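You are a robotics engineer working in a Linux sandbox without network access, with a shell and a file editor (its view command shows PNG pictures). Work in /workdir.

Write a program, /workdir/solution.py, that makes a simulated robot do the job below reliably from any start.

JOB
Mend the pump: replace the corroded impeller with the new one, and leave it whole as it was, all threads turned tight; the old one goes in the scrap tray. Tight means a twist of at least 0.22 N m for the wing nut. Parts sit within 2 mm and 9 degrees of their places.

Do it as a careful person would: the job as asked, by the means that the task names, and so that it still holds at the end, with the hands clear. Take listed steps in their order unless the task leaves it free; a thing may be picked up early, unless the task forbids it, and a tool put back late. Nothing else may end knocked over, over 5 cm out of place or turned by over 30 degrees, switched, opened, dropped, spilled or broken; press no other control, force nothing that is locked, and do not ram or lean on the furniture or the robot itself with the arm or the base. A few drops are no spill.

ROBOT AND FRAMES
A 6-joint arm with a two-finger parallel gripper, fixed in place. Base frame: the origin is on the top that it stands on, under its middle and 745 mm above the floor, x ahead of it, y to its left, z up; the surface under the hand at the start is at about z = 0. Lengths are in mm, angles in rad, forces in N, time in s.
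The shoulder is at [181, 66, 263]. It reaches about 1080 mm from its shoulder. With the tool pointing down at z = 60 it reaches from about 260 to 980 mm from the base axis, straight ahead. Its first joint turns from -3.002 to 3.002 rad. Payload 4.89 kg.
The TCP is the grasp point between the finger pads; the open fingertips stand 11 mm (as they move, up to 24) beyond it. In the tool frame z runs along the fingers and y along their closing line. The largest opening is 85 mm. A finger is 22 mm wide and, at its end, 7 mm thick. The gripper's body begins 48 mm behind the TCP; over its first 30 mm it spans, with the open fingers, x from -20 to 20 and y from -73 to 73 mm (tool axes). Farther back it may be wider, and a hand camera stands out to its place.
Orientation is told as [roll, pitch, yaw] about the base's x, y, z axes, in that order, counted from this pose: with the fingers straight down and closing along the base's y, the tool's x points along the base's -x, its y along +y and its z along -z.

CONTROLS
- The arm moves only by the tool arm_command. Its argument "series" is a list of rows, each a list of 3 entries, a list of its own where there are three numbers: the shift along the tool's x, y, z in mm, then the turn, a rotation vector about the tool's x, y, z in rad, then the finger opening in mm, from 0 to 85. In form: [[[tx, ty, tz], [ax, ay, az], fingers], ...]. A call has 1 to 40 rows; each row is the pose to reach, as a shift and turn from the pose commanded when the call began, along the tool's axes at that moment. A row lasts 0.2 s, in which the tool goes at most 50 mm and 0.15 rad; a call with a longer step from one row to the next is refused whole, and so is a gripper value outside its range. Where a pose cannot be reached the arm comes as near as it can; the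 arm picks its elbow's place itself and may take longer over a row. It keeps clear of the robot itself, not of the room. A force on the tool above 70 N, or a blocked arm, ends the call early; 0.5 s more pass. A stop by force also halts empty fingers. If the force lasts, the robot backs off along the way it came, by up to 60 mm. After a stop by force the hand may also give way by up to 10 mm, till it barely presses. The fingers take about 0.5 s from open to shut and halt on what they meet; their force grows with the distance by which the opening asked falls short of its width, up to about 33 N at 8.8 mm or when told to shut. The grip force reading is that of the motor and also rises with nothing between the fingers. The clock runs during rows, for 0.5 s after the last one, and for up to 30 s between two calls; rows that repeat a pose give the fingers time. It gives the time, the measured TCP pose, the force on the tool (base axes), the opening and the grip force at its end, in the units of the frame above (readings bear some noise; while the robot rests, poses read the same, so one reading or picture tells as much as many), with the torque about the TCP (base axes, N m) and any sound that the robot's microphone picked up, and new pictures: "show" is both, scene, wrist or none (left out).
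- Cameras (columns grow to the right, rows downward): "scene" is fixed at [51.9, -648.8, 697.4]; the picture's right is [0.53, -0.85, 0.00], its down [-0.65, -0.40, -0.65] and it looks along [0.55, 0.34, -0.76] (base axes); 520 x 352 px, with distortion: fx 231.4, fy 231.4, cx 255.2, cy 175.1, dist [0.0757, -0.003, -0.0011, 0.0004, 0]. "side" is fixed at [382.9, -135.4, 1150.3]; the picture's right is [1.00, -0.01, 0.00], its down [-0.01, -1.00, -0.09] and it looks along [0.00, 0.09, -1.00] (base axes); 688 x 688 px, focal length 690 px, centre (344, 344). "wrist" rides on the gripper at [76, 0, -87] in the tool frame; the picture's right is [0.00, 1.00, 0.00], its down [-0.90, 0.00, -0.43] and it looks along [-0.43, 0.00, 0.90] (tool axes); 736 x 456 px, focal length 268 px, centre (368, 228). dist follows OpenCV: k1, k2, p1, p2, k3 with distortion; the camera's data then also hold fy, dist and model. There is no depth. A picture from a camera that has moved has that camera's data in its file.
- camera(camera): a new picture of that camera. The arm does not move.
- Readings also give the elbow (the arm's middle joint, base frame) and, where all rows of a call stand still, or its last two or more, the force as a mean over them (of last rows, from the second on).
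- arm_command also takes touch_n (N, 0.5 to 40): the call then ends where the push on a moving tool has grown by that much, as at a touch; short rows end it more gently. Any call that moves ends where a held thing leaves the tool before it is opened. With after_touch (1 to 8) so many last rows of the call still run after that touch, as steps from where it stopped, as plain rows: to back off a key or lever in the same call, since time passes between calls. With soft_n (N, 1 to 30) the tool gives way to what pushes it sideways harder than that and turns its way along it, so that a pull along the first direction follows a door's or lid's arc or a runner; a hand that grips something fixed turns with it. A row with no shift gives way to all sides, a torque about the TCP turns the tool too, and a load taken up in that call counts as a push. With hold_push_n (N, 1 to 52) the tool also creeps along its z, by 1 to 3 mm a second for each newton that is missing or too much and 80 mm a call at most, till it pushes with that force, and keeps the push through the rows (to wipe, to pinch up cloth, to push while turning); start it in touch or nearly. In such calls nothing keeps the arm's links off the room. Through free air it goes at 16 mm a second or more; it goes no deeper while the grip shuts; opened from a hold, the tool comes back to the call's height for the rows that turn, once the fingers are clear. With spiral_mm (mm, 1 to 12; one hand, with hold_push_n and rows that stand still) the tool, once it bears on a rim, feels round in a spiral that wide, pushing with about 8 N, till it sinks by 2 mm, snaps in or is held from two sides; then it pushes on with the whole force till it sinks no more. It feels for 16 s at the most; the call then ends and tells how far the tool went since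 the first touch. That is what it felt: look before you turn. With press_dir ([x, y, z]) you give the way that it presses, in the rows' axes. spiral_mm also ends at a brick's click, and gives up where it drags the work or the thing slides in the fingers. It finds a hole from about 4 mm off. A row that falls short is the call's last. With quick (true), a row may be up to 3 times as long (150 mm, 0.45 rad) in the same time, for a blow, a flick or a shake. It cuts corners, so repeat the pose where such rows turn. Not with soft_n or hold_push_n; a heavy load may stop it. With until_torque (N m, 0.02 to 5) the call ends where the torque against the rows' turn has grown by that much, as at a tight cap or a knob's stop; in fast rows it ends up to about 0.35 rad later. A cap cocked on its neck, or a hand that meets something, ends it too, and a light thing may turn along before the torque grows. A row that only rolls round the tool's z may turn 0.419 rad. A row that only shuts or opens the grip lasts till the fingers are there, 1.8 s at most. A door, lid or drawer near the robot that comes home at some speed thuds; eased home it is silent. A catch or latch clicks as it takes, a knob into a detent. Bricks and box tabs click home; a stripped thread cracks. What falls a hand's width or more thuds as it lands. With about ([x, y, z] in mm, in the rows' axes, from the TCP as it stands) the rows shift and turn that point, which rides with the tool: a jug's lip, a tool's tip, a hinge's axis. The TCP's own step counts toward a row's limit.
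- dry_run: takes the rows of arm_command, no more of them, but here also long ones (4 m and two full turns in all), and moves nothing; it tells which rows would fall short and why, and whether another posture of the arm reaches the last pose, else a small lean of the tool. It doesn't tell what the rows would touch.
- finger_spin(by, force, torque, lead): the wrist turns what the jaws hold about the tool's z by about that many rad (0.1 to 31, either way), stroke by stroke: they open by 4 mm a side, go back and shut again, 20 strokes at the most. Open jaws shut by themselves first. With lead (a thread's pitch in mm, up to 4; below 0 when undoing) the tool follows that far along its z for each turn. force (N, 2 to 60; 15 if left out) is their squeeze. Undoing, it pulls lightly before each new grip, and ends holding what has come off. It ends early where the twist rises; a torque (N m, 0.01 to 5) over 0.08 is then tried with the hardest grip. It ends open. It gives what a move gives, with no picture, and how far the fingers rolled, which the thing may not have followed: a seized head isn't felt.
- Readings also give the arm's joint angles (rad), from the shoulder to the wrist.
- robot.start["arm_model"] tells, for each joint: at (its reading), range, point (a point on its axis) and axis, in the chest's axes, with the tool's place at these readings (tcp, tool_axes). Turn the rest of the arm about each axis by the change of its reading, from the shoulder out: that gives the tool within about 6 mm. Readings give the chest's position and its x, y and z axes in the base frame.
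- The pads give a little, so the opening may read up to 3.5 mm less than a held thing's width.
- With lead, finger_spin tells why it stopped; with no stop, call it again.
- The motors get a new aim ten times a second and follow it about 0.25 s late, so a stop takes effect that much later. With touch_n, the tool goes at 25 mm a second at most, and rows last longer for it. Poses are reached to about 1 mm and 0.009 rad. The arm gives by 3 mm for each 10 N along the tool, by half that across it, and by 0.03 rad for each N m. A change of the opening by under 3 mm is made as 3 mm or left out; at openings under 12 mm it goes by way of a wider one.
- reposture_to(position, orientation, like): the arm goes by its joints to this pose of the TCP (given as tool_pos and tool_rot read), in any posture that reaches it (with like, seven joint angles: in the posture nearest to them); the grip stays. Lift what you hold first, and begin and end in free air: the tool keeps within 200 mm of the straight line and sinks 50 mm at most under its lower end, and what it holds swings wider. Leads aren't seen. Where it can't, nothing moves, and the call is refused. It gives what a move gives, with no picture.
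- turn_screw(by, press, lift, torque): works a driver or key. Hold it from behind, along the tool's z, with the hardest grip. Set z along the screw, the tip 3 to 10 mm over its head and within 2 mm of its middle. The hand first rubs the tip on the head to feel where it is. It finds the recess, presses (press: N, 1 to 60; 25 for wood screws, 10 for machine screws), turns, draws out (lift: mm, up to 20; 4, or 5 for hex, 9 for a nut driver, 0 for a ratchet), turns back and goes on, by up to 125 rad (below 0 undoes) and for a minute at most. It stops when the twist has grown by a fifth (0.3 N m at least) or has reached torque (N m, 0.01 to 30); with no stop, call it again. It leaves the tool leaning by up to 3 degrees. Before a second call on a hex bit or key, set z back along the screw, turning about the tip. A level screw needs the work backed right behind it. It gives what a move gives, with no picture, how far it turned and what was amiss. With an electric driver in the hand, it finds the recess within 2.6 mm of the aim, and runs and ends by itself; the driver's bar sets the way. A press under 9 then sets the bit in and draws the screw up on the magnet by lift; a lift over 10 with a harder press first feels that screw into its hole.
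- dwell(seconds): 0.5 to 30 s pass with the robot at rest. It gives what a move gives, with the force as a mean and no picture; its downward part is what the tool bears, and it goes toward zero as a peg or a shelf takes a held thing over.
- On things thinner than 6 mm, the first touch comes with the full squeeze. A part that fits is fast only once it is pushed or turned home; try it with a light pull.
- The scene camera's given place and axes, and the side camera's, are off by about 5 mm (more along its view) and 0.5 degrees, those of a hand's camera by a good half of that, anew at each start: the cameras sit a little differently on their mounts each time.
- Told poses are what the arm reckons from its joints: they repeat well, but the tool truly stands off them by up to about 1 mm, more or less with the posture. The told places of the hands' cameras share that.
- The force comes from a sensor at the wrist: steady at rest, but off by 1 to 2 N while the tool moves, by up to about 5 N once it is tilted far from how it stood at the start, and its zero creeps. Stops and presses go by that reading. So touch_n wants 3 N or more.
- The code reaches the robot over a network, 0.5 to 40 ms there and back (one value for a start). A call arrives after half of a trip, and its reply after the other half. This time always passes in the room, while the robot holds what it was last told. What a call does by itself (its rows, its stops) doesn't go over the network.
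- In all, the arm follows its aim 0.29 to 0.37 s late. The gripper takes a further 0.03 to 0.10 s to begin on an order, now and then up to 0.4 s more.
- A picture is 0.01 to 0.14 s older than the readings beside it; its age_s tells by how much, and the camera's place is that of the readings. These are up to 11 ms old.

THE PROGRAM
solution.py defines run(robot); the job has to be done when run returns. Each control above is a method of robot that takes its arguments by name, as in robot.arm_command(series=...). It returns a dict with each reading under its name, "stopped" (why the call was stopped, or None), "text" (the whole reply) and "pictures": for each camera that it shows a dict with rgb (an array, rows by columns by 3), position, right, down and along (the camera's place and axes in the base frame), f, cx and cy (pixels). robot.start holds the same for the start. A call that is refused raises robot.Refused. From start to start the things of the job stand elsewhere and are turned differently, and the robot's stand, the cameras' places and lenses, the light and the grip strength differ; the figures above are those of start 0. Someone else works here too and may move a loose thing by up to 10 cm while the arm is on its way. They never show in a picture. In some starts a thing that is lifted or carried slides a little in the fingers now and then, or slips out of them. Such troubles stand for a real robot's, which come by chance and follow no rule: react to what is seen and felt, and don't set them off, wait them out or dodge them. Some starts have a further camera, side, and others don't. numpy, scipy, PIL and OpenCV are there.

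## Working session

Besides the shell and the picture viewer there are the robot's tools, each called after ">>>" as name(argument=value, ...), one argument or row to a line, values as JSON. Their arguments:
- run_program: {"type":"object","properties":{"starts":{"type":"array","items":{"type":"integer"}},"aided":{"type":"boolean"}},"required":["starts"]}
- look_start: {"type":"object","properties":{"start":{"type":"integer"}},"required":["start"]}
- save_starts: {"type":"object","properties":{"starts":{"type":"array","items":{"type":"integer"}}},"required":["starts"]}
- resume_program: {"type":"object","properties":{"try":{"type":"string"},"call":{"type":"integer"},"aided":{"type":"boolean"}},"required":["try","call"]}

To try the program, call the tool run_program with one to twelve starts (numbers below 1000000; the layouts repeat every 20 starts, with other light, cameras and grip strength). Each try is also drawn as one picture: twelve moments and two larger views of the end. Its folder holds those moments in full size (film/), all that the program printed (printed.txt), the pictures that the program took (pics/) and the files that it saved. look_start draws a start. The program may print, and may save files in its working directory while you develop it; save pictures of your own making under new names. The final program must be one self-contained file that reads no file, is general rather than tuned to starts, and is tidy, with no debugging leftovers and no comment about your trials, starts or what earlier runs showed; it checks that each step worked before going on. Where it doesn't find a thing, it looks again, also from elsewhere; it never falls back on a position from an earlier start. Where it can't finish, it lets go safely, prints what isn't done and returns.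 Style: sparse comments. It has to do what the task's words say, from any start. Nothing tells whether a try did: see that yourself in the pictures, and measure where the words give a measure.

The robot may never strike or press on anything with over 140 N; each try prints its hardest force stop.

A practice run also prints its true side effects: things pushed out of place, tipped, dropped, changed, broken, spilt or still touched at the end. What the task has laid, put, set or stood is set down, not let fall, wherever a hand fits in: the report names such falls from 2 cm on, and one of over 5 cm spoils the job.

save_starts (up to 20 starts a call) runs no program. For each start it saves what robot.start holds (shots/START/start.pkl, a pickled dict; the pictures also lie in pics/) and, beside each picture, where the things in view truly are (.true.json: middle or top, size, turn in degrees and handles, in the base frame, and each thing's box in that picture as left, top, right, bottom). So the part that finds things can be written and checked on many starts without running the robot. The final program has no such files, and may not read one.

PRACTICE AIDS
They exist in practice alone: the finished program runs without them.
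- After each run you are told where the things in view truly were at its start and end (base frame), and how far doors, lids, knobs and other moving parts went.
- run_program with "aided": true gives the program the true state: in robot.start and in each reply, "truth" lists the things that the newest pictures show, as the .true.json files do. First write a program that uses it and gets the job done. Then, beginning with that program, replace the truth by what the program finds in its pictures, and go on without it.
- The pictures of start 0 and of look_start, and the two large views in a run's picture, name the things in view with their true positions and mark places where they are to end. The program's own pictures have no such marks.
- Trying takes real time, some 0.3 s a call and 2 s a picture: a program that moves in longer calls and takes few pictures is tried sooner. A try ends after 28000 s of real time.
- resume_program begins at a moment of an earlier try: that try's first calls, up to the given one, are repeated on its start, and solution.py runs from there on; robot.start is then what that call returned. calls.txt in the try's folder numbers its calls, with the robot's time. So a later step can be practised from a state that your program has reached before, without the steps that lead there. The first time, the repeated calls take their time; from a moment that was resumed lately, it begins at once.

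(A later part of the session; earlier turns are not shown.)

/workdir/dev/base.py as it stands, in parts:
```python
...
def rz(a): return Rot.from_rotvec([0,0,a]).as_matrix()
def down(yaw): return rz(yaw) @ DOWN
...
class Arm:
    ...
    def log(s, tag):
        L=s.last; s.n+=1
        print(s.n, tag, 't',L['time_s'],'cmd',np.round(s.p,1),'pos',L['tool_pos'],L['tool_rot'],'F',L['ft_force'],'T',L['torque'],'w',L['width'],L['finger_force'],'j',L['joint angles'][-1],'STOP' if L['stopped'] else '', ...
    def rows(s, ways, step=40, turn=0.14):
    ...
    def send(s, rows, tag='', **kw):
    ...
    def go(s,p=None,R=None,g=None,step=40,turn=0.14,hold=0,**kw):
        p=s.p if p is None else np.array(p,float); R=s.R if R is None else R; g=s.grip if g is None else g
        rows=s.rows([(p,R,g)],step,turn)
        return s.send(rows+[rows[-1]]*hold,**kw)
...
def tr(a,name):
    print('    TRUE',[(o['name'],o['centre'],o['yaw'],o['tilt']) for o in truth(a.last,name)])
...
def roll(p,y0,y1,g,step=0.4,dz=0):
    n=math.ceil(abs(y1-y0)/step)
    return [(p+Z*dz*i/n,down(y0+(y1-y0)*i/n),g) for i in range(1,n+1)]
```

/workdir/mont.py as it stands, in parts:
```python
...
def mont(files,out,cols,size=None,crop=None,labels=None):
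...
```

>>> resume_program(
  try="007_start0",
  call=120,
  aided=true,
)

```text
start 0: the program ran to its end; ended at 455 s after 50 calls; force stops 0; side effects: tp nut is still touched; picture: runs/008_start0/film.png
truly, at the start (base frame, mm): new impeller middle [560.0, -93.0, 13.0], turned 31.0 degrees; pump cover middle [387.0, -179.0, 176.0], turned -45.0 degrees; wing nut middle [349.0, -120.0, 171.0], turned -45.0 degrees; wing nut middle [445.0, -216.0, 171.0], turned -45.0 degrees; corroded impeller middle [397.0, -168.0, 165.0], turned -45.0 degrees; scrap tray inside top [643.0, -202.0, 4.0], turned 142.0 degrees
truly, at the end (base frame, mm): new impeller middle [398.0, -169.0, 165.0], turned 44.0 degrees; pump cover middle [387.0, -179.0, 176.0], turned -45.0 degrees; wing nut middle [264.0, -303.0, 11.0], turned -45.0 degrees; wing nut middle [445.0, -216.0, 171.0], turned 161.0 degrees; corroded impeller middle [643.0, -203.0, 17.0], turned -45.0 degrees; scrap tray inside top [643.0, -202.0, 4.0], turned 142.0 degrees; scrap tray middle [643.0, -202.0, 14.0], turned 142.0 degrees
0.6, -0.12, 0.45]}
39  t 442.6 cmd [ 445.3 -216.   196.4] pos [445.3, -216.0, 196.4] [0.002, 0.002, -0.143] F [0.0, -1.3, 0.2] T [-0.03, -0.14, 0.23] w 4.4 29.0 j -0.675   {'mean force': [-0.58, -0.44, 0.81]}
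40 dwell{'seconds': 0.5} t 443.6 cmd [ 445.3 -216.   196.4] pos [445.3, -216.0, 196.4] [0.002, 0.002, -0.145] F [0.6, -1.2, 0.3] T [-0.06, -0.06, 0.23] w 4.0 29.6 j -0.674   {'mean force': [-0.57, -0.39, 0.75]}
41  t 444.8 cmd [ 445.3 -216.   196.4] pos [445.2, -215.8, 196.4] [-0.005, 0.0, -0.185] F [0.3, -0.5, 0.4] T [0.08, 0.12, 0.29] w 4.4 29.4 j -0.632   {'mean force': [0.37, -0.53, 0.71]}
42 dwell{'seconds': 0.5} t 445.8 cmd [ 445.2 -215.8  196.4] pos [445.2, -215.8, 196.4] [-0.004, -0.002, -0.187] F [1.2, -0.4, 0.2] T [0.03, 0.01, 0.25] w 4.0 29.5 j -0.63   {'mean force': [0.22, -0.31, 0.69]}
43  t 447.0 cmd [ 445.2 -215.8  196.4] pos [445.2, -215.9, 196.4] [0.001, 0.002, -0.223] F [-0.7, -0.5, 0.8] T [0.05, 0.04, 0.27] w 4.4 29.7 j -0.595   {'mean force': [-0.17, -0.82, 0.75]}
44 dwell{'seconds': 0.5} t 448.0 cmd [ 445.2 -215.9  196.4] pos [445.2, -215.9, 196.4] [0.002, 0.0, -0.227] F [0.6, -1.7, 0.0] T [0.05, 0.07, 0.24] w 4.4 29.6 j -0.593   {'mean force': [0.03, -0.77, 0.98]}
45  t 449.2 cmd [ 445.2 -215.9  196.4] pos [445.2, -215.9, 196.4] [0.002, 0.001, -0.264] F [-0.1, -0.7, 0.0] T [0.02, -0.2, 0.32] w 4.4 29.9 j -0.555   {'mean force': [-0.14, -0.86, 0.66]}
46 dwell{'seconds': 0.5} t 450.2 cmd [ 445.2 -215.9  196.4] pos [445.2, -215.9, 196.4] [0.002, 0.001, -0.265] F [0.7, -1.5, -0.5] T [0.04, 0.02, 0.28] w 4.4 29.5 j -0.553   {'mean force': [-0.03, -0.79, 0.81]}
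47  t 451.4 cmd [ 445.2 -215.9  196.4] pos [445.3, -215.9, 196.4] [0.0, 0.001, -0.311] F [-1.0, 0.1, 1.4] T [0.01, -0.22, 0.35] w 4.4 29.5 j -0.508   {'mean force': [-0.25, -0.56, 0.8]}
48 dwell{'seconds': 0.5} t 452.4 cmd [ 445.2 -215.9  196.4] pos [445.2, -215.9, 196.4] [0.0, 0.001, -0.312] F [0.4, -1.4, 0.0] T [0.04, 0.1, 0.27] w 4.4 29.1 j -0.506   {'mean force': [-0.3, -0.51, 1.02]}
49  t 453.6 cmd [ 445.2 -215.9  196.4] pos [445.3, -215.9, 196.4] [0.0, 0.002, -0.339] F [-0.5, -0.1, 0.5] T [-0.01, -0.13, 0.4] w 4.4 29.4 j -0.48   {'mean force': [-0.56, -0.64, 0.72]}
50 dwell{'seconds': 0.5} t 454.6 cmd [ 445.3 -215.9  196.4] pos [445.3, -215.9, 196.4] [0.0, 0.001, -0.342] F [0.7, -1.4, 0.0] T [-0.01, 0.05, 0.34] w 4.4 29.8 j -0.476   {'mean force': [-0.41, -0.64, 0.65]}
    TRUE [('wing nut', [264.0, -303.0, 11.0], -45.0, 0), ('wing nut', [445.0, -216.0, 171.0], 161.0, 0)]
```

```bash
cd /workdir; grep -v -E "regrip|dwell" runs/008_start0/printed.txt | sed -e 's/cmd.*pos//' -e 's/{.mean force.*\]}//' -e "s/\[('wing nut', \[264.0, -303.0, 11.0\], -45.0, 0),//" | cut -c1-300
```

```text
2 turn t 344.7  [445.4, -216.1, 201.2] [-0.009, 0.002, -2.353] F [-0.6, -0.1, 0.4] T [0.07, -0.09, -0.01] w 4.0 30.0 j 1.532   {}
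    TRUE  ('wing nut', [445.0, -216.0, 176.0], 45.0, 0)]
4 turn t 352.1  [445.5, -215.9, 200.4] [-0.005, 0.0, -2.356] F [-0.2, 0.0, 0.0] T [0.01, -0.04, 0.02] w 4.0 29.2 j 1.538   {}
    TRUE  ('wing nut', [445.0, -216.0, 175.0], -135.0, 0)]
6 turn t 359.2  [445.5, -215.7, 199.5] [-0.001, 0.0, -2.356] F [-0.6, 0.0, -0.2] T [0.02, -0.08, 0.0] w 4.0 29.6 j 1.538   {}
    TRUE  ('wing nut', [445.0, -216.0, 175.0], 45.0, 0)]
8 turn t 366.3  [445.4, -215.8, 199.6] [-0.002, 0.002, -2.36] F [-0.1, 0.2, 0.4] T [0.03, -0.05, 0.04] w 4.0 29.3 j 1.539   {}
    TRUE  ('wing nut', [445.0, -216.0, 174.0], -135.0, 0)]
10 turn t 373.4  [445.7, -216.2, 199.1] [-0.005, 0.002, -2.358] F [-0.4, -0.2, 0.0] T [0.01, -0.06, 0.01] w 4.0 29.1 j 1.538   {}
    TRUE  ('wing nut', [445.0, -216.0, 174.0], 45.0, 0)]
12 turn t 380.4  [445.3, -216.0, 198.6] [-0.006, 0.003, -2.356] F [-0.7, 0.2, 0.4] T [-0.02, -0.08, 0.02] w 4.0 29.5 j 1.536   {}
    TRUE  ('wing nut', [445.0, -216.0, 173.0], -135.0, 0)]
14 turn t 387.5  [445.3, -216.0, 198.1] [-0.007, 0.002, -2.36] F [-0.6, -0.7, 1.0] T [-0.02, -0.1, 0.01] w 4.0 29.2 j 1.539   {}
    TRUE  ('wing nut', [445.0, -216.0, 173.0], 45.0, 0)]
16 turn t 394.6  [445.5, -215.8, 196.9] [-0.005, 0.002, -2.358] F [-0.2, -0.3, 0.2] T [0.04, -0.07, 0.0] w 4.0 29.5 j 1.538   {}
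    TRUE  ('wing nut', [445.0, -216.0, 172.0], -135.0, 0)]
18 turn t 401.8  [445.5, -216.1, 196.6] [-0.005, 0.002, -2.358] F [-0.2, -0.2, -0.1] T [0.09, -0.03, 0.02] w 4.0 29.5 j 1.539   {}
    TRUE  ('wing nut', [445.0, -216.0, 172.0], 45.0, 0)]
20 turn t 415.5  [445.2, -215.8, 196.1] [-0.002, 0.0, -2.353] F [0.0, -0.4, 0.1] T [0.03, -0.05, 0.01] w 4.0 28.8 j 1.534   {}
    TRUE  ('wing nut', [445.0, -216.0, 171.0], -135.0, 0)]
22 turn t 423.6 e is now the measured one'}
    TRUE  ('wing nut', [445.0, -216.0, 171.0], -168.0, 0)]
23  t 424.8  [445.3, -215.9, 196.4] [0.003, 0.004, 0.181] F [-0.2, -0.3, 0.1] T [0.02, -0.03, 0.05] w 4.0 29.1 j -1.0   
25  t 427.1  [445.2, -215.8, 196.4] [-0.005, 0.002, 0.138] F [-0.4, -0.2, 0.2] T [0.03, -0.08, 0.17] w 4.0 29.4 j -0.955   
27  t 429.4  [445.2, -216.0, 196.4] [0.007, 0.0, 0.094] F [-0.5, -0.5, 0.4] T [-0.06, 0.05, 0.1] w 4.0 29.7 j -0.915   
29  t 431.6  [445.2, -215.9, 196.4] [-0.002, -0.002, 0.054] F [-0.6, -0.1, 0.7] T [0.01, -0.13, 0.11] w 4.0 29.4 j -0.874   
31  t 433.8  [445.2, -215.9, 196.4] [0.0, -0.002, 0.014] F [0.3, -0.3, 0.7] T [0.07, 0.08, 0.14] w 4.0 29.0 j -0.834   
33  t 436.0  [445.2, -215.9, 196.4] [0.0, -0.004, -0.026] F [0.9, -0.9, 0.3] T [0.0, 0.13, 0.19] w 4.0 29.9 j -0.794   
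35  t 438.2  [445.2, -215.8, 196.4] [-0.005, -0.002, -0.065] F [0.0, -0.5, 0.2] T [0.02, -0.2, 0.19] w 4.0 29.7 j -0.752   
37  t 440.4  [445.3, -216.0, 196.4] [0.003, 0.003, -0.105] F [-0.3, -0.4, -0.3] T [-0.04, -0.15, 0.22] w 4.0 29.5 j -0.714   
39  t 442.6  [445.3, -216.0, 196.4] [0.002, 0.002, -0.143] F [0.0, -1.3, 0.2] T [-0.03, -0.14, 0.23] w 4.4 29.0 j -0.675   
41  t 444.8  [445.2, -215.8, 196.4] [-0.005, 0.0, -0.185] F [0.3, -0.5, 0.4] T [0.08, 0.12, 0.29] w 4.4 29.4 j -0.632   
43  t 447.0  [445.2, -215.9, 196.4] [0.001, 0.002, -0.223] F [-0.7, -0.5, 0.8] T [0.05, 0.04, 0.27] w 4.4 29.7 j -0.595   
45  t 449.2  [445.2, -215.9, 196.4] [0.002, 0.001, -0.264] F [-0.1, -0.7, 0.0] T [0.02, -0.2, 0.32] w 4.4 29.9 j -0.555   
47  t 451.4  [445.3, -215.9, 196.4] [0.0, 0.001, -0.311] F [-1.0, 0.1, 1.4] T [0.01, -0.22, 0.35] w 4.4 29.5 j -0.508   
49  t 453.6  [445.3, -215.9, 196.4] [0.0, 0.002, -0.339] F [-0.5, -0.1, 0.5] T [-0.01, -0.13, 0.4] w 4.4 29.4 j -0.48   
    TRUE  ('wing nut', [445.0, -216.0, 171.0], 161.0, 0)]
```

```bash
cd /workdir
cat > dev/e4.py <<'E'
def run(robot):
    a=Arm(robot)
    a.grip=0
    c=np.array([397.4,-168,0.]); 
    Y=math.radians(-45)
    u=rz(Y)@[1,0,0]; v=rz(Y)@[0,1,0]
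    n=c+68*u
    for off in [(0,0),(1.5,0),(0,1.5),(-2,-1),(3,0),(0,-3)]:
        p=n+u*off[0]+v*off[1]
        a.go(p+Z*211,hold=1,tag='off%s'%(off,))
        a.send([(a.p,a.R,0)]*2,hold_push_n=8,spiral_mm=4,show='wrist')
        tr(a,'wing nut')
        a.go(a.p+Z*10)
        tr(a,'wing nut')
E
cat dev/base.py dev/e4.py > solution.py
```

```text
(no output)
```

>>> resume_program(
  try="007_start0",
  call=107,
  aided=true,
)

```text
start 0: the program ran to its end; ended at 347 s after 18 calls; force stops 0; side effects: tp nut is still touched; picture: runs/009_start0/film.png
truly, at the start (base frame, mm): new impeller middle [560.0, -93.0, 13.0], turned 31.0 degrees; pump cover middle [387.0, -179.0, 176.0], turned -45.0 degrees; wing nut middle [349.0, -120.0, 171.0], turned -45.0 degrees; wing nut middle [445.0, -216.0, 171.0], turned -45.0 degrees; corroded impeller middle [397.0, -168.0, 165.0], turned -45.0 degrees; scrap tray inside top [643.0, -202.0, 4.0], turned 142.0 degrees
truly, at the end (base frame, mm): new impeller middle [398.0, -169.0, 165.0], turned 44.0 degrees; pump cover middle [386.0, -179.0, 176.0], turned -45.0 degrees; wing nut middle [264.0, -303.0, 11.0], turned -45.0 degrees; wing nut middle [446.0, -216.0, 187.0], turned 45.0 degrees; corroded impeller middle [643.0, -203.0, 17.0], turned -45.0 degrees; scrap tray inside top [643.0, -202.0, 4.0], turned 142.0 degrees; scrap tray middle [643.0, -202.0, 14.0], turned 142.0 degrees
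4], 'stopped in row 2': 'it sank and bears again, or is held from two sides; the commanded pose is now the measured one'}
    TRUE [('wing nut', [264.0, -303.0, 11.0], -45.0, 0), ('wing nut', [445.0, -216.0, 177.0], 45.0, 0)]
12  t 333.9 cmd [ 444.9 -215.8  212.8] pos [445.1, -215.8, 213.4] [-0.014, 0.0, 0.785] F [-0.1, -0.4, -0.5] T [0.05, -0.02, 0.0] w 4.0 29.7 j -1.606   {}
    TRUE [('wing nut', [264.0, -303.0, 11.0], -45.0, 0), ('wing nut', [446.0, -216.0, 187.0], 45.0, 0)]
13 off(3, 0) t 334.9 cmd [ 447.6 -218.2  211. ] pos [447.4, -217.9, 210.9] [-0.014, 0.0, 0.785] F [-0.3, -0.4, 0.2] T [0.02, -0.05, -0.02] w 4.0 30.2 j -1.604   {}
14  t 339.4 cmd [ 447.6 -218.2  211. ] pos [445.2, -215.7, 202.9] [-0.009, 0.005, 0.787] F [0.1, -0.8, 1.2] T [0.06, -0.05, 0.0] w 4.0 29.1 j -1.602 STOP stopped in row 2: it sank and bears again, or is held from two sides; the commanded pose is now the measured one {'mean force': [-1.16, 0.38, 6.34], 'the tool went since the first touch': [-2.4, 2.3, -5.9], 'stopped in row 2': 'it sank and bears again, or is held from two sides; the commanded pose is now the measured one'}
    TRUE [('wing nut', [264.0, -303.0, 11.0], -45.0, 0), ('wing nut', [445.0, -216.0, 177.0], 45.0, 0)]
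15  t 340.4 cmd [ 445.2 -215.7  212.9] pos [445.0, -215.8, 213.3] [-0.01, 0.005, 0.787] F [0.2, -0.1, -0.4] T [0.0, 0.01, -0.03] w 4.0 29.3 j -1.602   {}
    TRUE [('wing nut', [264.0, -303.0, 11.0], -45.0, 0), ('wing nut', [446.0, -216.0, 187.0], 45.0, 0)]
16 off(0, -3) t 341.4 cmd [ 443.4 -218.2  211. ] pos [443.4, -218.4, 210.9] [-0.009, 0.005, 0.787] F [0.0, 0.2, -0.7] T [-0.02, -0.03, -0.03] w 4.0 29.4 j -1.611   {}
17  t 346.3 cmd [ 443.4 -218.2  211. ] pos [445.0, -215.8, 202.9] [-0.011, 0.004, 0.785] F [0.5, -0.8, 0.6] T [0.05, -0.02, -0.01] w 4.0 29.9 j -1.604 STOP stopped in row 2: it sank and bears again, or is held from two sides; the commanded pose is now the measured one {'mean force': [-0.27, 0.17, 6.56], 'the tool went since the first touch': [1.9, 2.5, -5.7], 'stopped in row 2': 'it sank and bears again, or is held from two sides; the commanded pose is now the measured one'}
    TRUE [('wing nut', [264.0, -303.0, 11.0], -45.0, 0), ('wing nut', [445.0, -216.0, 177.0], 45.0, 0)]
18  t 347.2 cmd [ 445.  -215.8  212.9] pos [445.3, -215.8, 213.5] [-0.01, 0.005, 0.787] F [-0.1, -0.8, -0.4] T [0.1, -0.03, -0.02] w 4.0 29.4 j -1.602   {}
    TRUE [('wing nut', [264.0, -303.0, 11.0], -45.0, 0), ('wing nut', [446.0, -216.0, 187.0], 45.0, 0)]
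```

```bash
cd /workdir; cat runs/009_start0/printed.txt | sed -e 's/cmd.*\] pos//'  -e "s/\[('wing nut', \[264.0, -303.0, 11.0\], -45.0, 0),//" | cut -c1-400 | head -14
```

```text
1 off(0, 0) t 309.3  [445.8, -215.7, 211.7] [0.002, 0.002, 0.786] F [-0.1, -0.5, 0.0] T [0.04, -0.04, -0.01] w 4.0 29.6 j -1.604   {}
2  t 314.7  [445.2, -216.3, 202.4] [-0.004, -0.003, 0.787] F [0.6, 0.0, 0.9] T [0.0, 0.02, -0.01] w 4.0 29.5 j -1.609 STOP stopped in row 2: it sank and bears again, or is held from two sides; the commanded pose is now the measured one {'mean force': [-2.06, -0.55, 6.49], 'the tool went since the first touch': [-0.3, 0.0, -0.1], 'stopped in row 2': 'it sank and bears again, or is held from two sid
    TRUE  ('wing nut', [445.0, -216.0, 177.0], 45.0, 0)]
3  t 315.7  [444.9, -216.0, 212.8] [-0.005, -0.005, 0.787] F [-0.7, 0.0, -0.2] T [-0.01, -0.15, -0.04] w 4.0 29.4 j -1.609   {}
    TRUE  ('wing nut', [446.0, -216.0, 187.0], 45.0, 0)]
4 off(1.5, 0) t 316.7  [446.4, -216.6, 211.3] [-0.005, -0.003, 0.787] F [-0.1, -0.2, -0.4] T [0.02, -0.05, -0.01] w 4.0 29.4 j -1.607   {}
5  t 322.1  [445.1, -216.2, 202.6] [-0.002, -0.002, 0.787] F [-0.3, -1.3, 1.2] T [0.09, -0.04, -0.01] w 4.0 29.3 j -1.607 STOP stopped in row 2: it sank and bears again, or is held from two sides; the commanded pose is now the measured one {'mean force': [0.14, -0.27, 6.6], 'the tool went since the first touch': [-1.1, 0.8, -4.9], 'stopped in row 2': 'it sank and bears again, or is held from two s
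    TRUE  ('wing nut', [445.0, -216.0, 177.0], 45.0, 0)]
6  t 323.1  [445.1, -216.0, 212.9] [-0.004, -0.002, 0.787] F [-0.3, -0.4, -0.1] T [0.03, -0.05, -0.04] w 4.0 29.3 j -1.607   {}
    TRUE  ('wing nut', [445.0, -216.0, 187.0], 45.0, 0)]
7 off(0, 1.5) t 324.1  [446.7, -215.0, 210.5] [-0.002, -0.002, 0.787] F [-0.1, 0.0, -0.2] T [-0.02, -0.04, -0.02] w 4.0 29.7 j -1.604   {}
8  t 327.2  [445.3, -216.1, 202.4] [-0.004, 0.002, 0.787] F [-0.2, -0.9, 1.4] T [0.06, -0.06, 0.01] w 4.0 29.5 j -1.606 STOP stopped in row 2: it sank and bears again, or is held from two sides; the commanded pose is now the measured one {'mean force': [-1.59, -0.9, 5.79], 'the tool went since the first touch': [-1.4, -0.6, -5.3], 'stopped in row 2': 'it sank and bears again, or is held from two s
    TRUE  ('wing nut', [445.0, -216.0, 177.0], 45.0, 0)]
9  t 328.2  [445.2, -215.8, 212.9] [-0.004, 0.003, 0.787] F [0.0, -0.5, -0.4] T [0.05, -0.01, -0.03] w 4.0 28.7 j -1.604   {}
```

```bash
cd /workdir
cat > dev/e4.py <<'E'
def run(robot):
    a=Arm(robot)
    a.grip=0
    c=np.array([397.4,-168,0.]); 
    Y=math.radians(-45)
    u=rz(Y)@[1,0,0]; v=rz(Y)@[0,1,0]
    n=c+68*u
    Y0=math.radians(10)
    a.go(n+Z*211,down(Y0),hold=1)
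    a.send([(a.p,a.R,0)]*2,hold_push_n=8,spiral_mm=4)
    tr(a,'wing nut')
    n=a.p*[1,1,0]; z=a.p[2]
    for i in range(16):
        p=n+Z*z
        if i:
            rows=[(a.p,a.R,16)]*2+[(p+Z*16,a.R,16)]*2+(roll(p+Z*16,Y0-math.pi,Y0,16) if i else [])+[(p+Z*16,down(Y0),16)]+[(p,down(Y0),16)]*2+[(p,down(Y0),0)]*3
            a.send(rows,tag='regrip')
        else:
            p=p-Z; a.go(p,down(Y0))
        a.send(roll(p,Y0,Y0-math.pi,0,dz=-0.5),tag='turn',until_torque=0.15)
        z-=.5
        tr(a,'wing nut')
        if a.last['stopped']: break
        if i==0:
            a.go(a.p+Z*3.5,hold=2,tag='pull'); a.go(a.p-Z*2.5)
    y=a.last['tool_rot'][2]
    for i in range(16):
        y-=0.1
        a.go(R=down(y),hold=2)
        tr(a,'wing nut')
        if a.last['width']>9: break
E
cat dev/base.py dev/e4.py > solution.py
```

```text
(no output)
```

>>> resume_program(
  try="007_start0",
  call=107,
  aided=true,
)

```text
start 0: the program ran to its end; ended at 420 s after 43 calls; force stops 0; side effects: tp nut is still touched; picture: runs/010_start0/film.png
truly, at the start (base frame, mm): new impeller middle [560.0, -93.0, 13.0], turned 31.0 degrees; pump cover middle [387.0, -179.0, 176.0], turned -45.0 degrees; wing nut middle [349.0, -120.0, 171.0], turned -45.0 degrees; wing nut middle [445.0, -216.0, 171.0], turned -45.0 degrees; corroded impeller middle [397.0, -168.0, 165.0], turned -45.0 degrees; scrap tray inside top [643.0, -202.0, 4.0], turned 142.0 degrees
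truly, at the end (base frame, mm): new impeller middle [398.0, -169.0, 165.0], turned 44.0 degrees; pump cover middle [387.0, -179.0, 176.0], turned -45.0 degrees; wing nut middle [264.0, -303.0, 11.0], turned -45.0 degrees; wing nut middle [445.0, -216.0, 171.0], turned -82.0 degrees; corroded impeller middle [643.0, -203.0, 17.0], turned -45.0 degrees; scrap tray inside top [643.0, -202.0, 4.0], turned 142.0 degrees; scrap tray middle [643.0, -202.0, 14.0], turned 142.0 degrees
  {'mean force': [-0.42, -0.53, 1.22]}
    TRUE [('wing nut', [264.0, -303.0, 11.0], -45.0, 0), ('wing nut', [445.0, -216.0, 171.0], -52.0, 0)]
36  t 411.7 cmd [ 445.5 -216.1  196.3] pos [445.5, -216.1, 196.3] [-0.002, 0.002, -1.019] F [-0.8, -0.3, 0.8] T [-0.06, -0.14, 0.43] w 4.4 29.3 j 0.201   {'mean force': [-0.47, -0.54, 0.82]}
    TRUE [('wing nut', [264.0, -303.0, 11.0], -45.0, 0), ('wing nut', [445.0, -216.0, 171.0], -57.0, 0)]
37  t 412.9 cmd [ 445.5 -216.1  196.3] pos [445.5, -216.1, 196.3] [-0.002, 0.002, -1.121] F [-1.3, 1.0, 2.7] T [-0.04, -0.02, 0.55] w 4.8 30.4 j 0.302   {'mean force': [-0.49, -0.35, 1.14]}
    TRUE [('wing nut', [264.0, -303.0, 11.0], -45.0, 0), ('wing nut', [445.0, -216.0, 171.0], -62.0, 0)]
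38  t 414.1 cmd [ 445.5 -216.1  196.3] pos [445.5, -216.1, 196.3] [-0.002, 0.002, -1.22] F [0.0, -1.9, 0.1] T [-0.04, -0.14, 0.59] w 5.7 30.6 j 0.401   {'mean force': [-0.68, -0.77, 1.37]}
    TRUE [('wing nut', [264.0, -303.0, 11.0], -45.0, 0), ('wing nut', [445.0, -216.0, 171.0], -66.0, 0)]
39  t 415.3 cmd [ 445.5 -216.1  196.3] pos [445.5, -216.1, 196.3] [-0.002, 0.002, -1.313] F [-0.8, 0.0, 2.4] T [0.0, -0.02, 0.65] w 6.1 31.3 j 0.494   {'mean force': [-0.57, -0.68, 1.46]}
    TRUE [('wing nut', [264.0, -303.0, 11.0], -45.0, 0), ('wing nut', [445.0, -216.0, 171.0], -70.0, 0)]
40  t 416.5 cmd [ 445.5 -216.1  196.3] pos [445.6, -216.1, 196.3] [-0.003, 0.002, -1.412] F [-0.2, -1.8, 0.2] T [0.09, -0.09, 0.69] w 6.7 32.3 j 0.593   {'mean force': [-0.64, -0.99, 1.65]}
    TRUE [('wing nut', [264.0, -303.0, 11.0], -45.0, 0), ('wing nut', [445.0, -216.0, 171.0], -73.0, 0)]
41  t 417.7 cmd [ 445.5 -216.1  196.3] pos [445.6, -216.1, 196.3] [-0.003, 0.001, -1.51] F [-0.1, -1.6, 0.1] T [0.09, -0.05, 0.69] w 7.6 33.1 j 0.693   {'mean force': [-0.84, -0.54, 0.56]}
    TRUE [('wing nut', [264.0, -303.0, 11.0], -45.0, 0), ('wing nut', [445.0, -216.0, 171.0], -77.0, 0)]
42  t 418.9 cmd [ 445.5 -216.1  196.3] pos [445.5, -216.0, 196.3] [-0.002, 0.0, -1.612] F [-0.3, -0.9, -0.2] T [0.16, -0.02, 0.73] w 8.8 32.6 j 0.796   {'mean force': [-0.69, -0.31, 0.34]}
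    TRUE [('wing nut', [264.0, -303.0, 11.0], -45.0, 0), ('wing nut', [445.0, -216.0, 171.0], -80.0, 0)]
43  t 420.1 cmd [ 445.5 -216.1  196.3] pos [445.5, -216.0, 196.3] [-0.003, 0.0, -1.712] F [-0.9, -0.6, 0.1] T [-0.21, -0.11, 0.74] w 10.5 32.3 j 0.895   {'mean force': [-0.75, -0.47, 0.53]}
    TRUE [('wing nut', [264.0, -303.0, 11.0], -45.0, 0), ('wing nut', [445.0, -216.0, 171.0], -82.0, 0)]
```

```bash
cd /workdir; grep -v regrip runs/010_start0/printed.txt | sed -e 's/cmd.*\] pos//' -e "s/{.mean force.: [^]]*\]//" -e "s/\[('wing nut', \[264.0, -303.0, 11.0\], -45.0, 0),//" -e "s/STOP.*/STOP/" | cut -c1-200 | paste - - | sed -e 's/  */ /g' -e "s/'wing nut',//"
```

```text
1 t 310.1 [445.9, -215.9, 211.4] [0.0, 0.002, 0.176] F [-0.1, -0.6, 0.8] T [0.09, -0.07, -0.03] w 4.0 30.0 j -0.993 {}	2 t 315.2 [445.1, -216.0, 202.2] [0.007, 0.005, 0.176] F [-0.9, -0.5, 0.7] T [-0.04, -0.12, -0.02] w 4.0 29.2 j -0.995 STOP
 TRUE ( [445.0, -216.0, 177.0], 10.0, 0)]	3 t 316.0 [445.1, -215.9, 202.2] [0.002, 0.004, 0.176] F [-1.1, -0.1, 3.2] T [0.12, 0.01, -0.02] w 4.0 29.1 j -0.995 {}
4 turn t 318.2 [445.7, -215.8, 201.7] [-0.002, 0.0, -2.969] F [2.2, 1.5, 2.2] T [0.15, -0.23, 0.02] w 4.0 29.7 j 2.15 {}	 TRUE ( [445.0, -216.0, 177.0], -170.0, 0)]
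5 pull t 319.4 [445.7, -215.8, 201.8] [-0.002, 0.0, -2.971] F [3.6, 0.1, -5.1] T [0.09, -0.22, 0.03] w 4.0 29.6 j 2.152 }	6 t 320.2 [445.7, -215.8, 201.8] [-0.002, 0.0, -2.971] F [2.6, 1.0, 0.0] T [0.12, -0.17, 0.02] w 4.0 29.2 j 2.152 {}
8 turn t 327.2 [445.5, -215.9, 201.8] [-0.002, 0.0, -2.971] F [-1.0, -0.1, 3.3] T [0.08, -0.06, 0.0] w 4.0 29.5 j 2.152 {}	 TRUE ( [445.0, -216.0, 176.0], 10.0, 0)]
10 turn t 334.3 [445.9, -216.1, 200.8] [-0.002, 0.002, -2.971] F [2.5, 1.6, 0.6] T [0.0, -0.13, 0.02] w 4.0 29.0 j 2.15 {}	 TRUE ( [445.0, -216.0, 176.0], -170.0, 0)]
12 turn t 341.4 [445.5, -216.2, 200.6] [-0.002, -0.002, -2.969] F [-0.5, -0.4, 0.7] T [0.02, -0.09, 0.01] w 4.0 29.6 j 2.15 {}	 TRUE ( [445.0, -216.0, 175.0], 10.0, 0)]
14 turn t 348.4 [445.6, -215.9, 199.6] [0.002, 0.0, -2.969] F [-0.4, -0.5, 0.4] T [0.02, -0.14, 0.02] w 4.0 29.1 j 2.15 {}	 TRUE ( [445.0, -216.0, 175.0], -170.0, 0)]
16 turn t 355.8 [445.4, -216.0, 198.9] [0.002, -0.002, -2.967] F [-0.7, -0.2, 0.3] T [0.04, -0.1, 0.02] w 4.0 29.5 j 2.149 {}	 TRUE ( [445.0, -216.0, 174.0], 10.0, 0)]
18 turn t 363.0 [445.6, -216.1, 198.4] [-0.002, 0.0, -2.97] F [-0.5, -0.8, 0.5] T [-0.01, -0.11, 0.0] w 4.0 29.5 j 2.15 {}	 TRUE ( [445.0, -216.0, 174.0], -170.0, 0)]
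20 turn t 370.1 [445.6, -215.9, 198.5] [-0.002, -0.002, -2.969] F [-0.3, 0.0, -0.4] T [-0.04, -0.08, 0.04] w 4.0 29.4 j 2.15 {}	 TRUE ( [445.0, -216.0, 173.0], 10.0, 0)]
22 turn t 377.2 [445.4, -215.8, 198.1] [-0.002, 0.0, -2.969] F [0.3, -0.5, 0.0] T [0.03, -0.07, 0.02] w 4.0 28.8 j 2.149 {}	 TRUE ( [445.0, -216.0, 173.0], -170.0, 0)]
24 turn t 384.3 [445.3, -215.8, 197.3] [0.002, -0.002, -2.969] F [0.1, -0.3, -0.1] T [0.01, 0.01, 0.02] w 4.0 29.3 j 2.15 {}	 TRUE ( [445.0, -216.0, 172.0], 10.0, 0)]
26 turn t 391.3 [445.1, -216.0, 196.7] [-0.004, -0.001, -2.967] F [-0.5, 0.1, 0.2] T [0.05, -0.05, 0.02] w 4.0 29.6 j 2.149 {}	 TRUE ( [445.0, -216.0, 172.0], -170.0, 0)]
28 turn t 398.5 [445.7, -216.0, 196.2] [0.002, -0.002, -2.965] F [-0.4, -0.7, 0.2] T [0.05, -0.08, 0.05] w 4.0 29.4 j 2.149 {}	 TRUE ( [445.0, -216.0, 171.0], 10.0, 0)]
30 turn t 404.5 [445.5, -216.1, 196.3] [0.002, 0.002, -0.462] F [-0.3, 1.1, 1.0] T [-0.08, -0.09, -0.11] w 4.0 29.7 j -0.356 STOP	 TRUE ( [445.0, -216.0, 171.0], -27.0, 0)]
31 t 405.7 [445.5, -216.1, 196.3] [0.0, 0.002, -0.527] F [-0.6, -0.7, 0.5] T [0.04, -0.09, 0.15] w 4.0 29.3 j -0.291 }	 TRUE ( [445.0, -216.0, 171.0], -30.0, 0)]
32 t 406.9 [445.5, -216.1, 196.3] [0.0, 0.002, -0.63] F [0.3, -0.9, -0.3] T [0.04, -0.04, 0.19] w 4.0 29.1 j -0.188 }	 TRUE ( [445.0, -216.0, 171.0], -36.0, 0)]
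33 t 408.1 [445.5, -216.1, 196.3] [0.0, 0.002, -0.728] F [-1.0, -0.1, 0.7] T [-0.01, -0.08, 0.25] w 4.4 29.7 j -0.091 }	 TRUE ( [445.0, -216.0, 171.0], -41.0, 0)]
34 t 409.3 [445.5, -216.1, 196.3] [0.0, 0.002, -0.827] F [-0.1, 0.1, 1.1] T [0.05, 0.1, 0.28] w 4.4 29.0 j 0.009 }	 TRUE ( [445.0, -216.0, 171.0], -47.0, 0)]
35 t 410.5 [445.5, -216.1, 196.3] [0.001, 0.002, -0.923] F [-1.1, 0.2, 1.8] T [0.01, -0.08, 0.33] w 4.4 30.1 j 0.105 }	 TRUE ( [445.0, -216.0, 171.0], -52.0, 0)]
36 t 411.7 [445.5, -216.1, 196.3] [-0.002, 0.002, -1.019] F [-0.8, -0.3, 0.8] T [-0.06, -0.14, 0.43] w 4.4 29.3 j 0.201 }	 TRUE ( [445.0, -216.0, 171.0], -57.0, 0)]
37 t 412.9 [445.5, -216.1, 196.3] [-0.002, 0.002, -1.121] F [-1.3, 1.0, 2.7] T [-0.04, -0.02, 0.55] w 4.8 30.4 j 0.302 }	 TRUE ( [445.0, -216.0, 171.0], -62.0, 0)]
38 t 414.1 [445.5, -216.1, 196.3] [-0.002, 0.002, -1.22] F [0.0, -1.9, 0.1] T [-0.04, -0.14, 0.59] w 5.7 30.6 j 0.401 }	 TRUE ( [445.0, -216.0, 171.0], -66.0, 0)]
39 t 415.3 [445.5, -216.1, 196.3] [-0.002, 0.002, -1.313] F [-0.8, 0.0, 2.4] T [0.0, -0.02, 0.65] w 6.1 31.3 j 0.494 }	 TRUE ( [445.0, -216.0, 171.0], -70.0, 0)]
40 t 416.5 [445.6, -216.1, 196.3] [-0.003, 0.002, -1.412] F [-0.2, -1.8, 0.2] T [0.09, -0.09, 0.69] w 6.7 32.3 j 0.593 }	 TRUE ( [445.0, -216.0, 171.0], -73.0, 0)]
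41 t 417.7 [445.6, -216.1, 196.3] [-0.003, 0.001, -1.51] F [-0.1, -1.6, 0.1] T [0.09, -0.05, 0.69] w 7.6 33.1 j 0.693 }	 TRUE ( [445.0, -216.0, 171.0], -77.0, 0)]
42 t 418.9 [445.5, -216.0, 196.3] [-0.002, 0.0, -1.612] F [-0.3, -0.9, -0.2] T [0.16, -0.02, 0.73] w 8.8 32.6 j 0.796 }	 TRUE ( [445.0, -216.0, 171.0], -80.0, 0)]
43 t 420.1 [445.5, -216.0, 196.3] [-0.003, 0.0, -1.712] F [-0.9, -0.6, 0.1] T [-0.21, -0.11, 0.74] w 10.5 32.3 j 0.895 }	 TRUE ( [445.0, -216.0, 171.0], -82.0, 0)]
```

```bash
cd /workdir
cat > dev/vis.py <<'E'
import json, numpy as np, cv2, math
from PIL import Image
def load(f):
    d=json.load(open(f.replace('.png','.json')))
    p={k:(np.array(v,float) if isinstance(v,list) else v) for k,v in d.items()}
    p['rgb']=np.array(Image.open(f).convert('RGB')); return p
def proj(p,X):
    A=np.array([p['right'],p['down'],p['along']]); q=(X-p['position'])@A.T
    return np.stack([p['cx']+p['f']*q[...,0]/q[...,2]-.5,p['cy']+p['f']*q[...,1]/q[...,2]-.5],-1)
def ortho(p,c,yaw,half,res):
    g=np.arange(-half,half+1e-6,res); a,b=np.meshgrid(g,-g)
    cs,sn=math.cos(yaw),math.sin(yaw)
    X=np.stack([c[0]+a*cs-b*sn,c[1]+a*sn+b*cs,a*0+c[2]],-1)
    m=proj(p,X).astype(np.float32)
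    return cv2.remap(p['rgb'],m[...,0],m[...,1],cv2.INTER_CUBIC)
def grid(im,half,res,step):
    im=im.copy()
    for t in np.arange(-half,half+1e-6,step):
        k=int(round((t+half)/res))
        if k<im.shape[0]:
            im[k,::4]=(255,255,255) if abs(t)>1e-6 else (255,0,0); im[::4,k]=(255,255,255) if abs(t)>1e-6 else (255,0,0)
    return im
E
python3 - <<'E'
import sys; sys.path.insert(0,'dev')
from vis import *; from mont import mont
Y=math.radians(-45); c=np.array([397.4,-168,0]); u=np.array([math.cos(Y),math.sin(Y),0]); Z=np.array([0,0,1.])
L=[]
def add(f,p,h,yaw=Y): L.append(grid(ortho(load(f),p,yaw,h,h/200),h,h/200,5 if h<=30 else 10))
add('runs/003_start0/pics/002_wrist.png',c+Z*202,25)
add('runs/003_start0/pics/002_wrist.png',c+Z*174,15)
add('runs/006_start0/pics/079_wrist.png',c-68*u+Z*160,20)
add('runs/006_start0/pics/087_wrist.png',np.array([446.9,-430.4,10])-68*u,20)
add('runs/002_start0/pics/009_wrist.png',c+68*u+Z*171,20)
add('runs/006_start0/pics/073_wrist.png',np.array([263.2,-301.8,11]),20)
add('runs/007_start0/pics/135_wrist.png',np.array([263.2,-301.8,11]),20)
add('runs/002_start0/pics/018_wrist.png',np.array([560,-93,25]),20)
add('runs/002_start0/pics/018_wrist.png',np.array([560,-93,8]),40)
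add('runs/006_start0/pics/109_wrist.png',c+Z*150,50)
add('runs/002_start0/pics/002_wrist.png',c+Z*165,100)
add('runs/006_start0/pics/089_wrist.png',np.array([446.9,-430.4,10]),100)
mont(L,'v/a.png',4)
E
```

```text
(no output)
```

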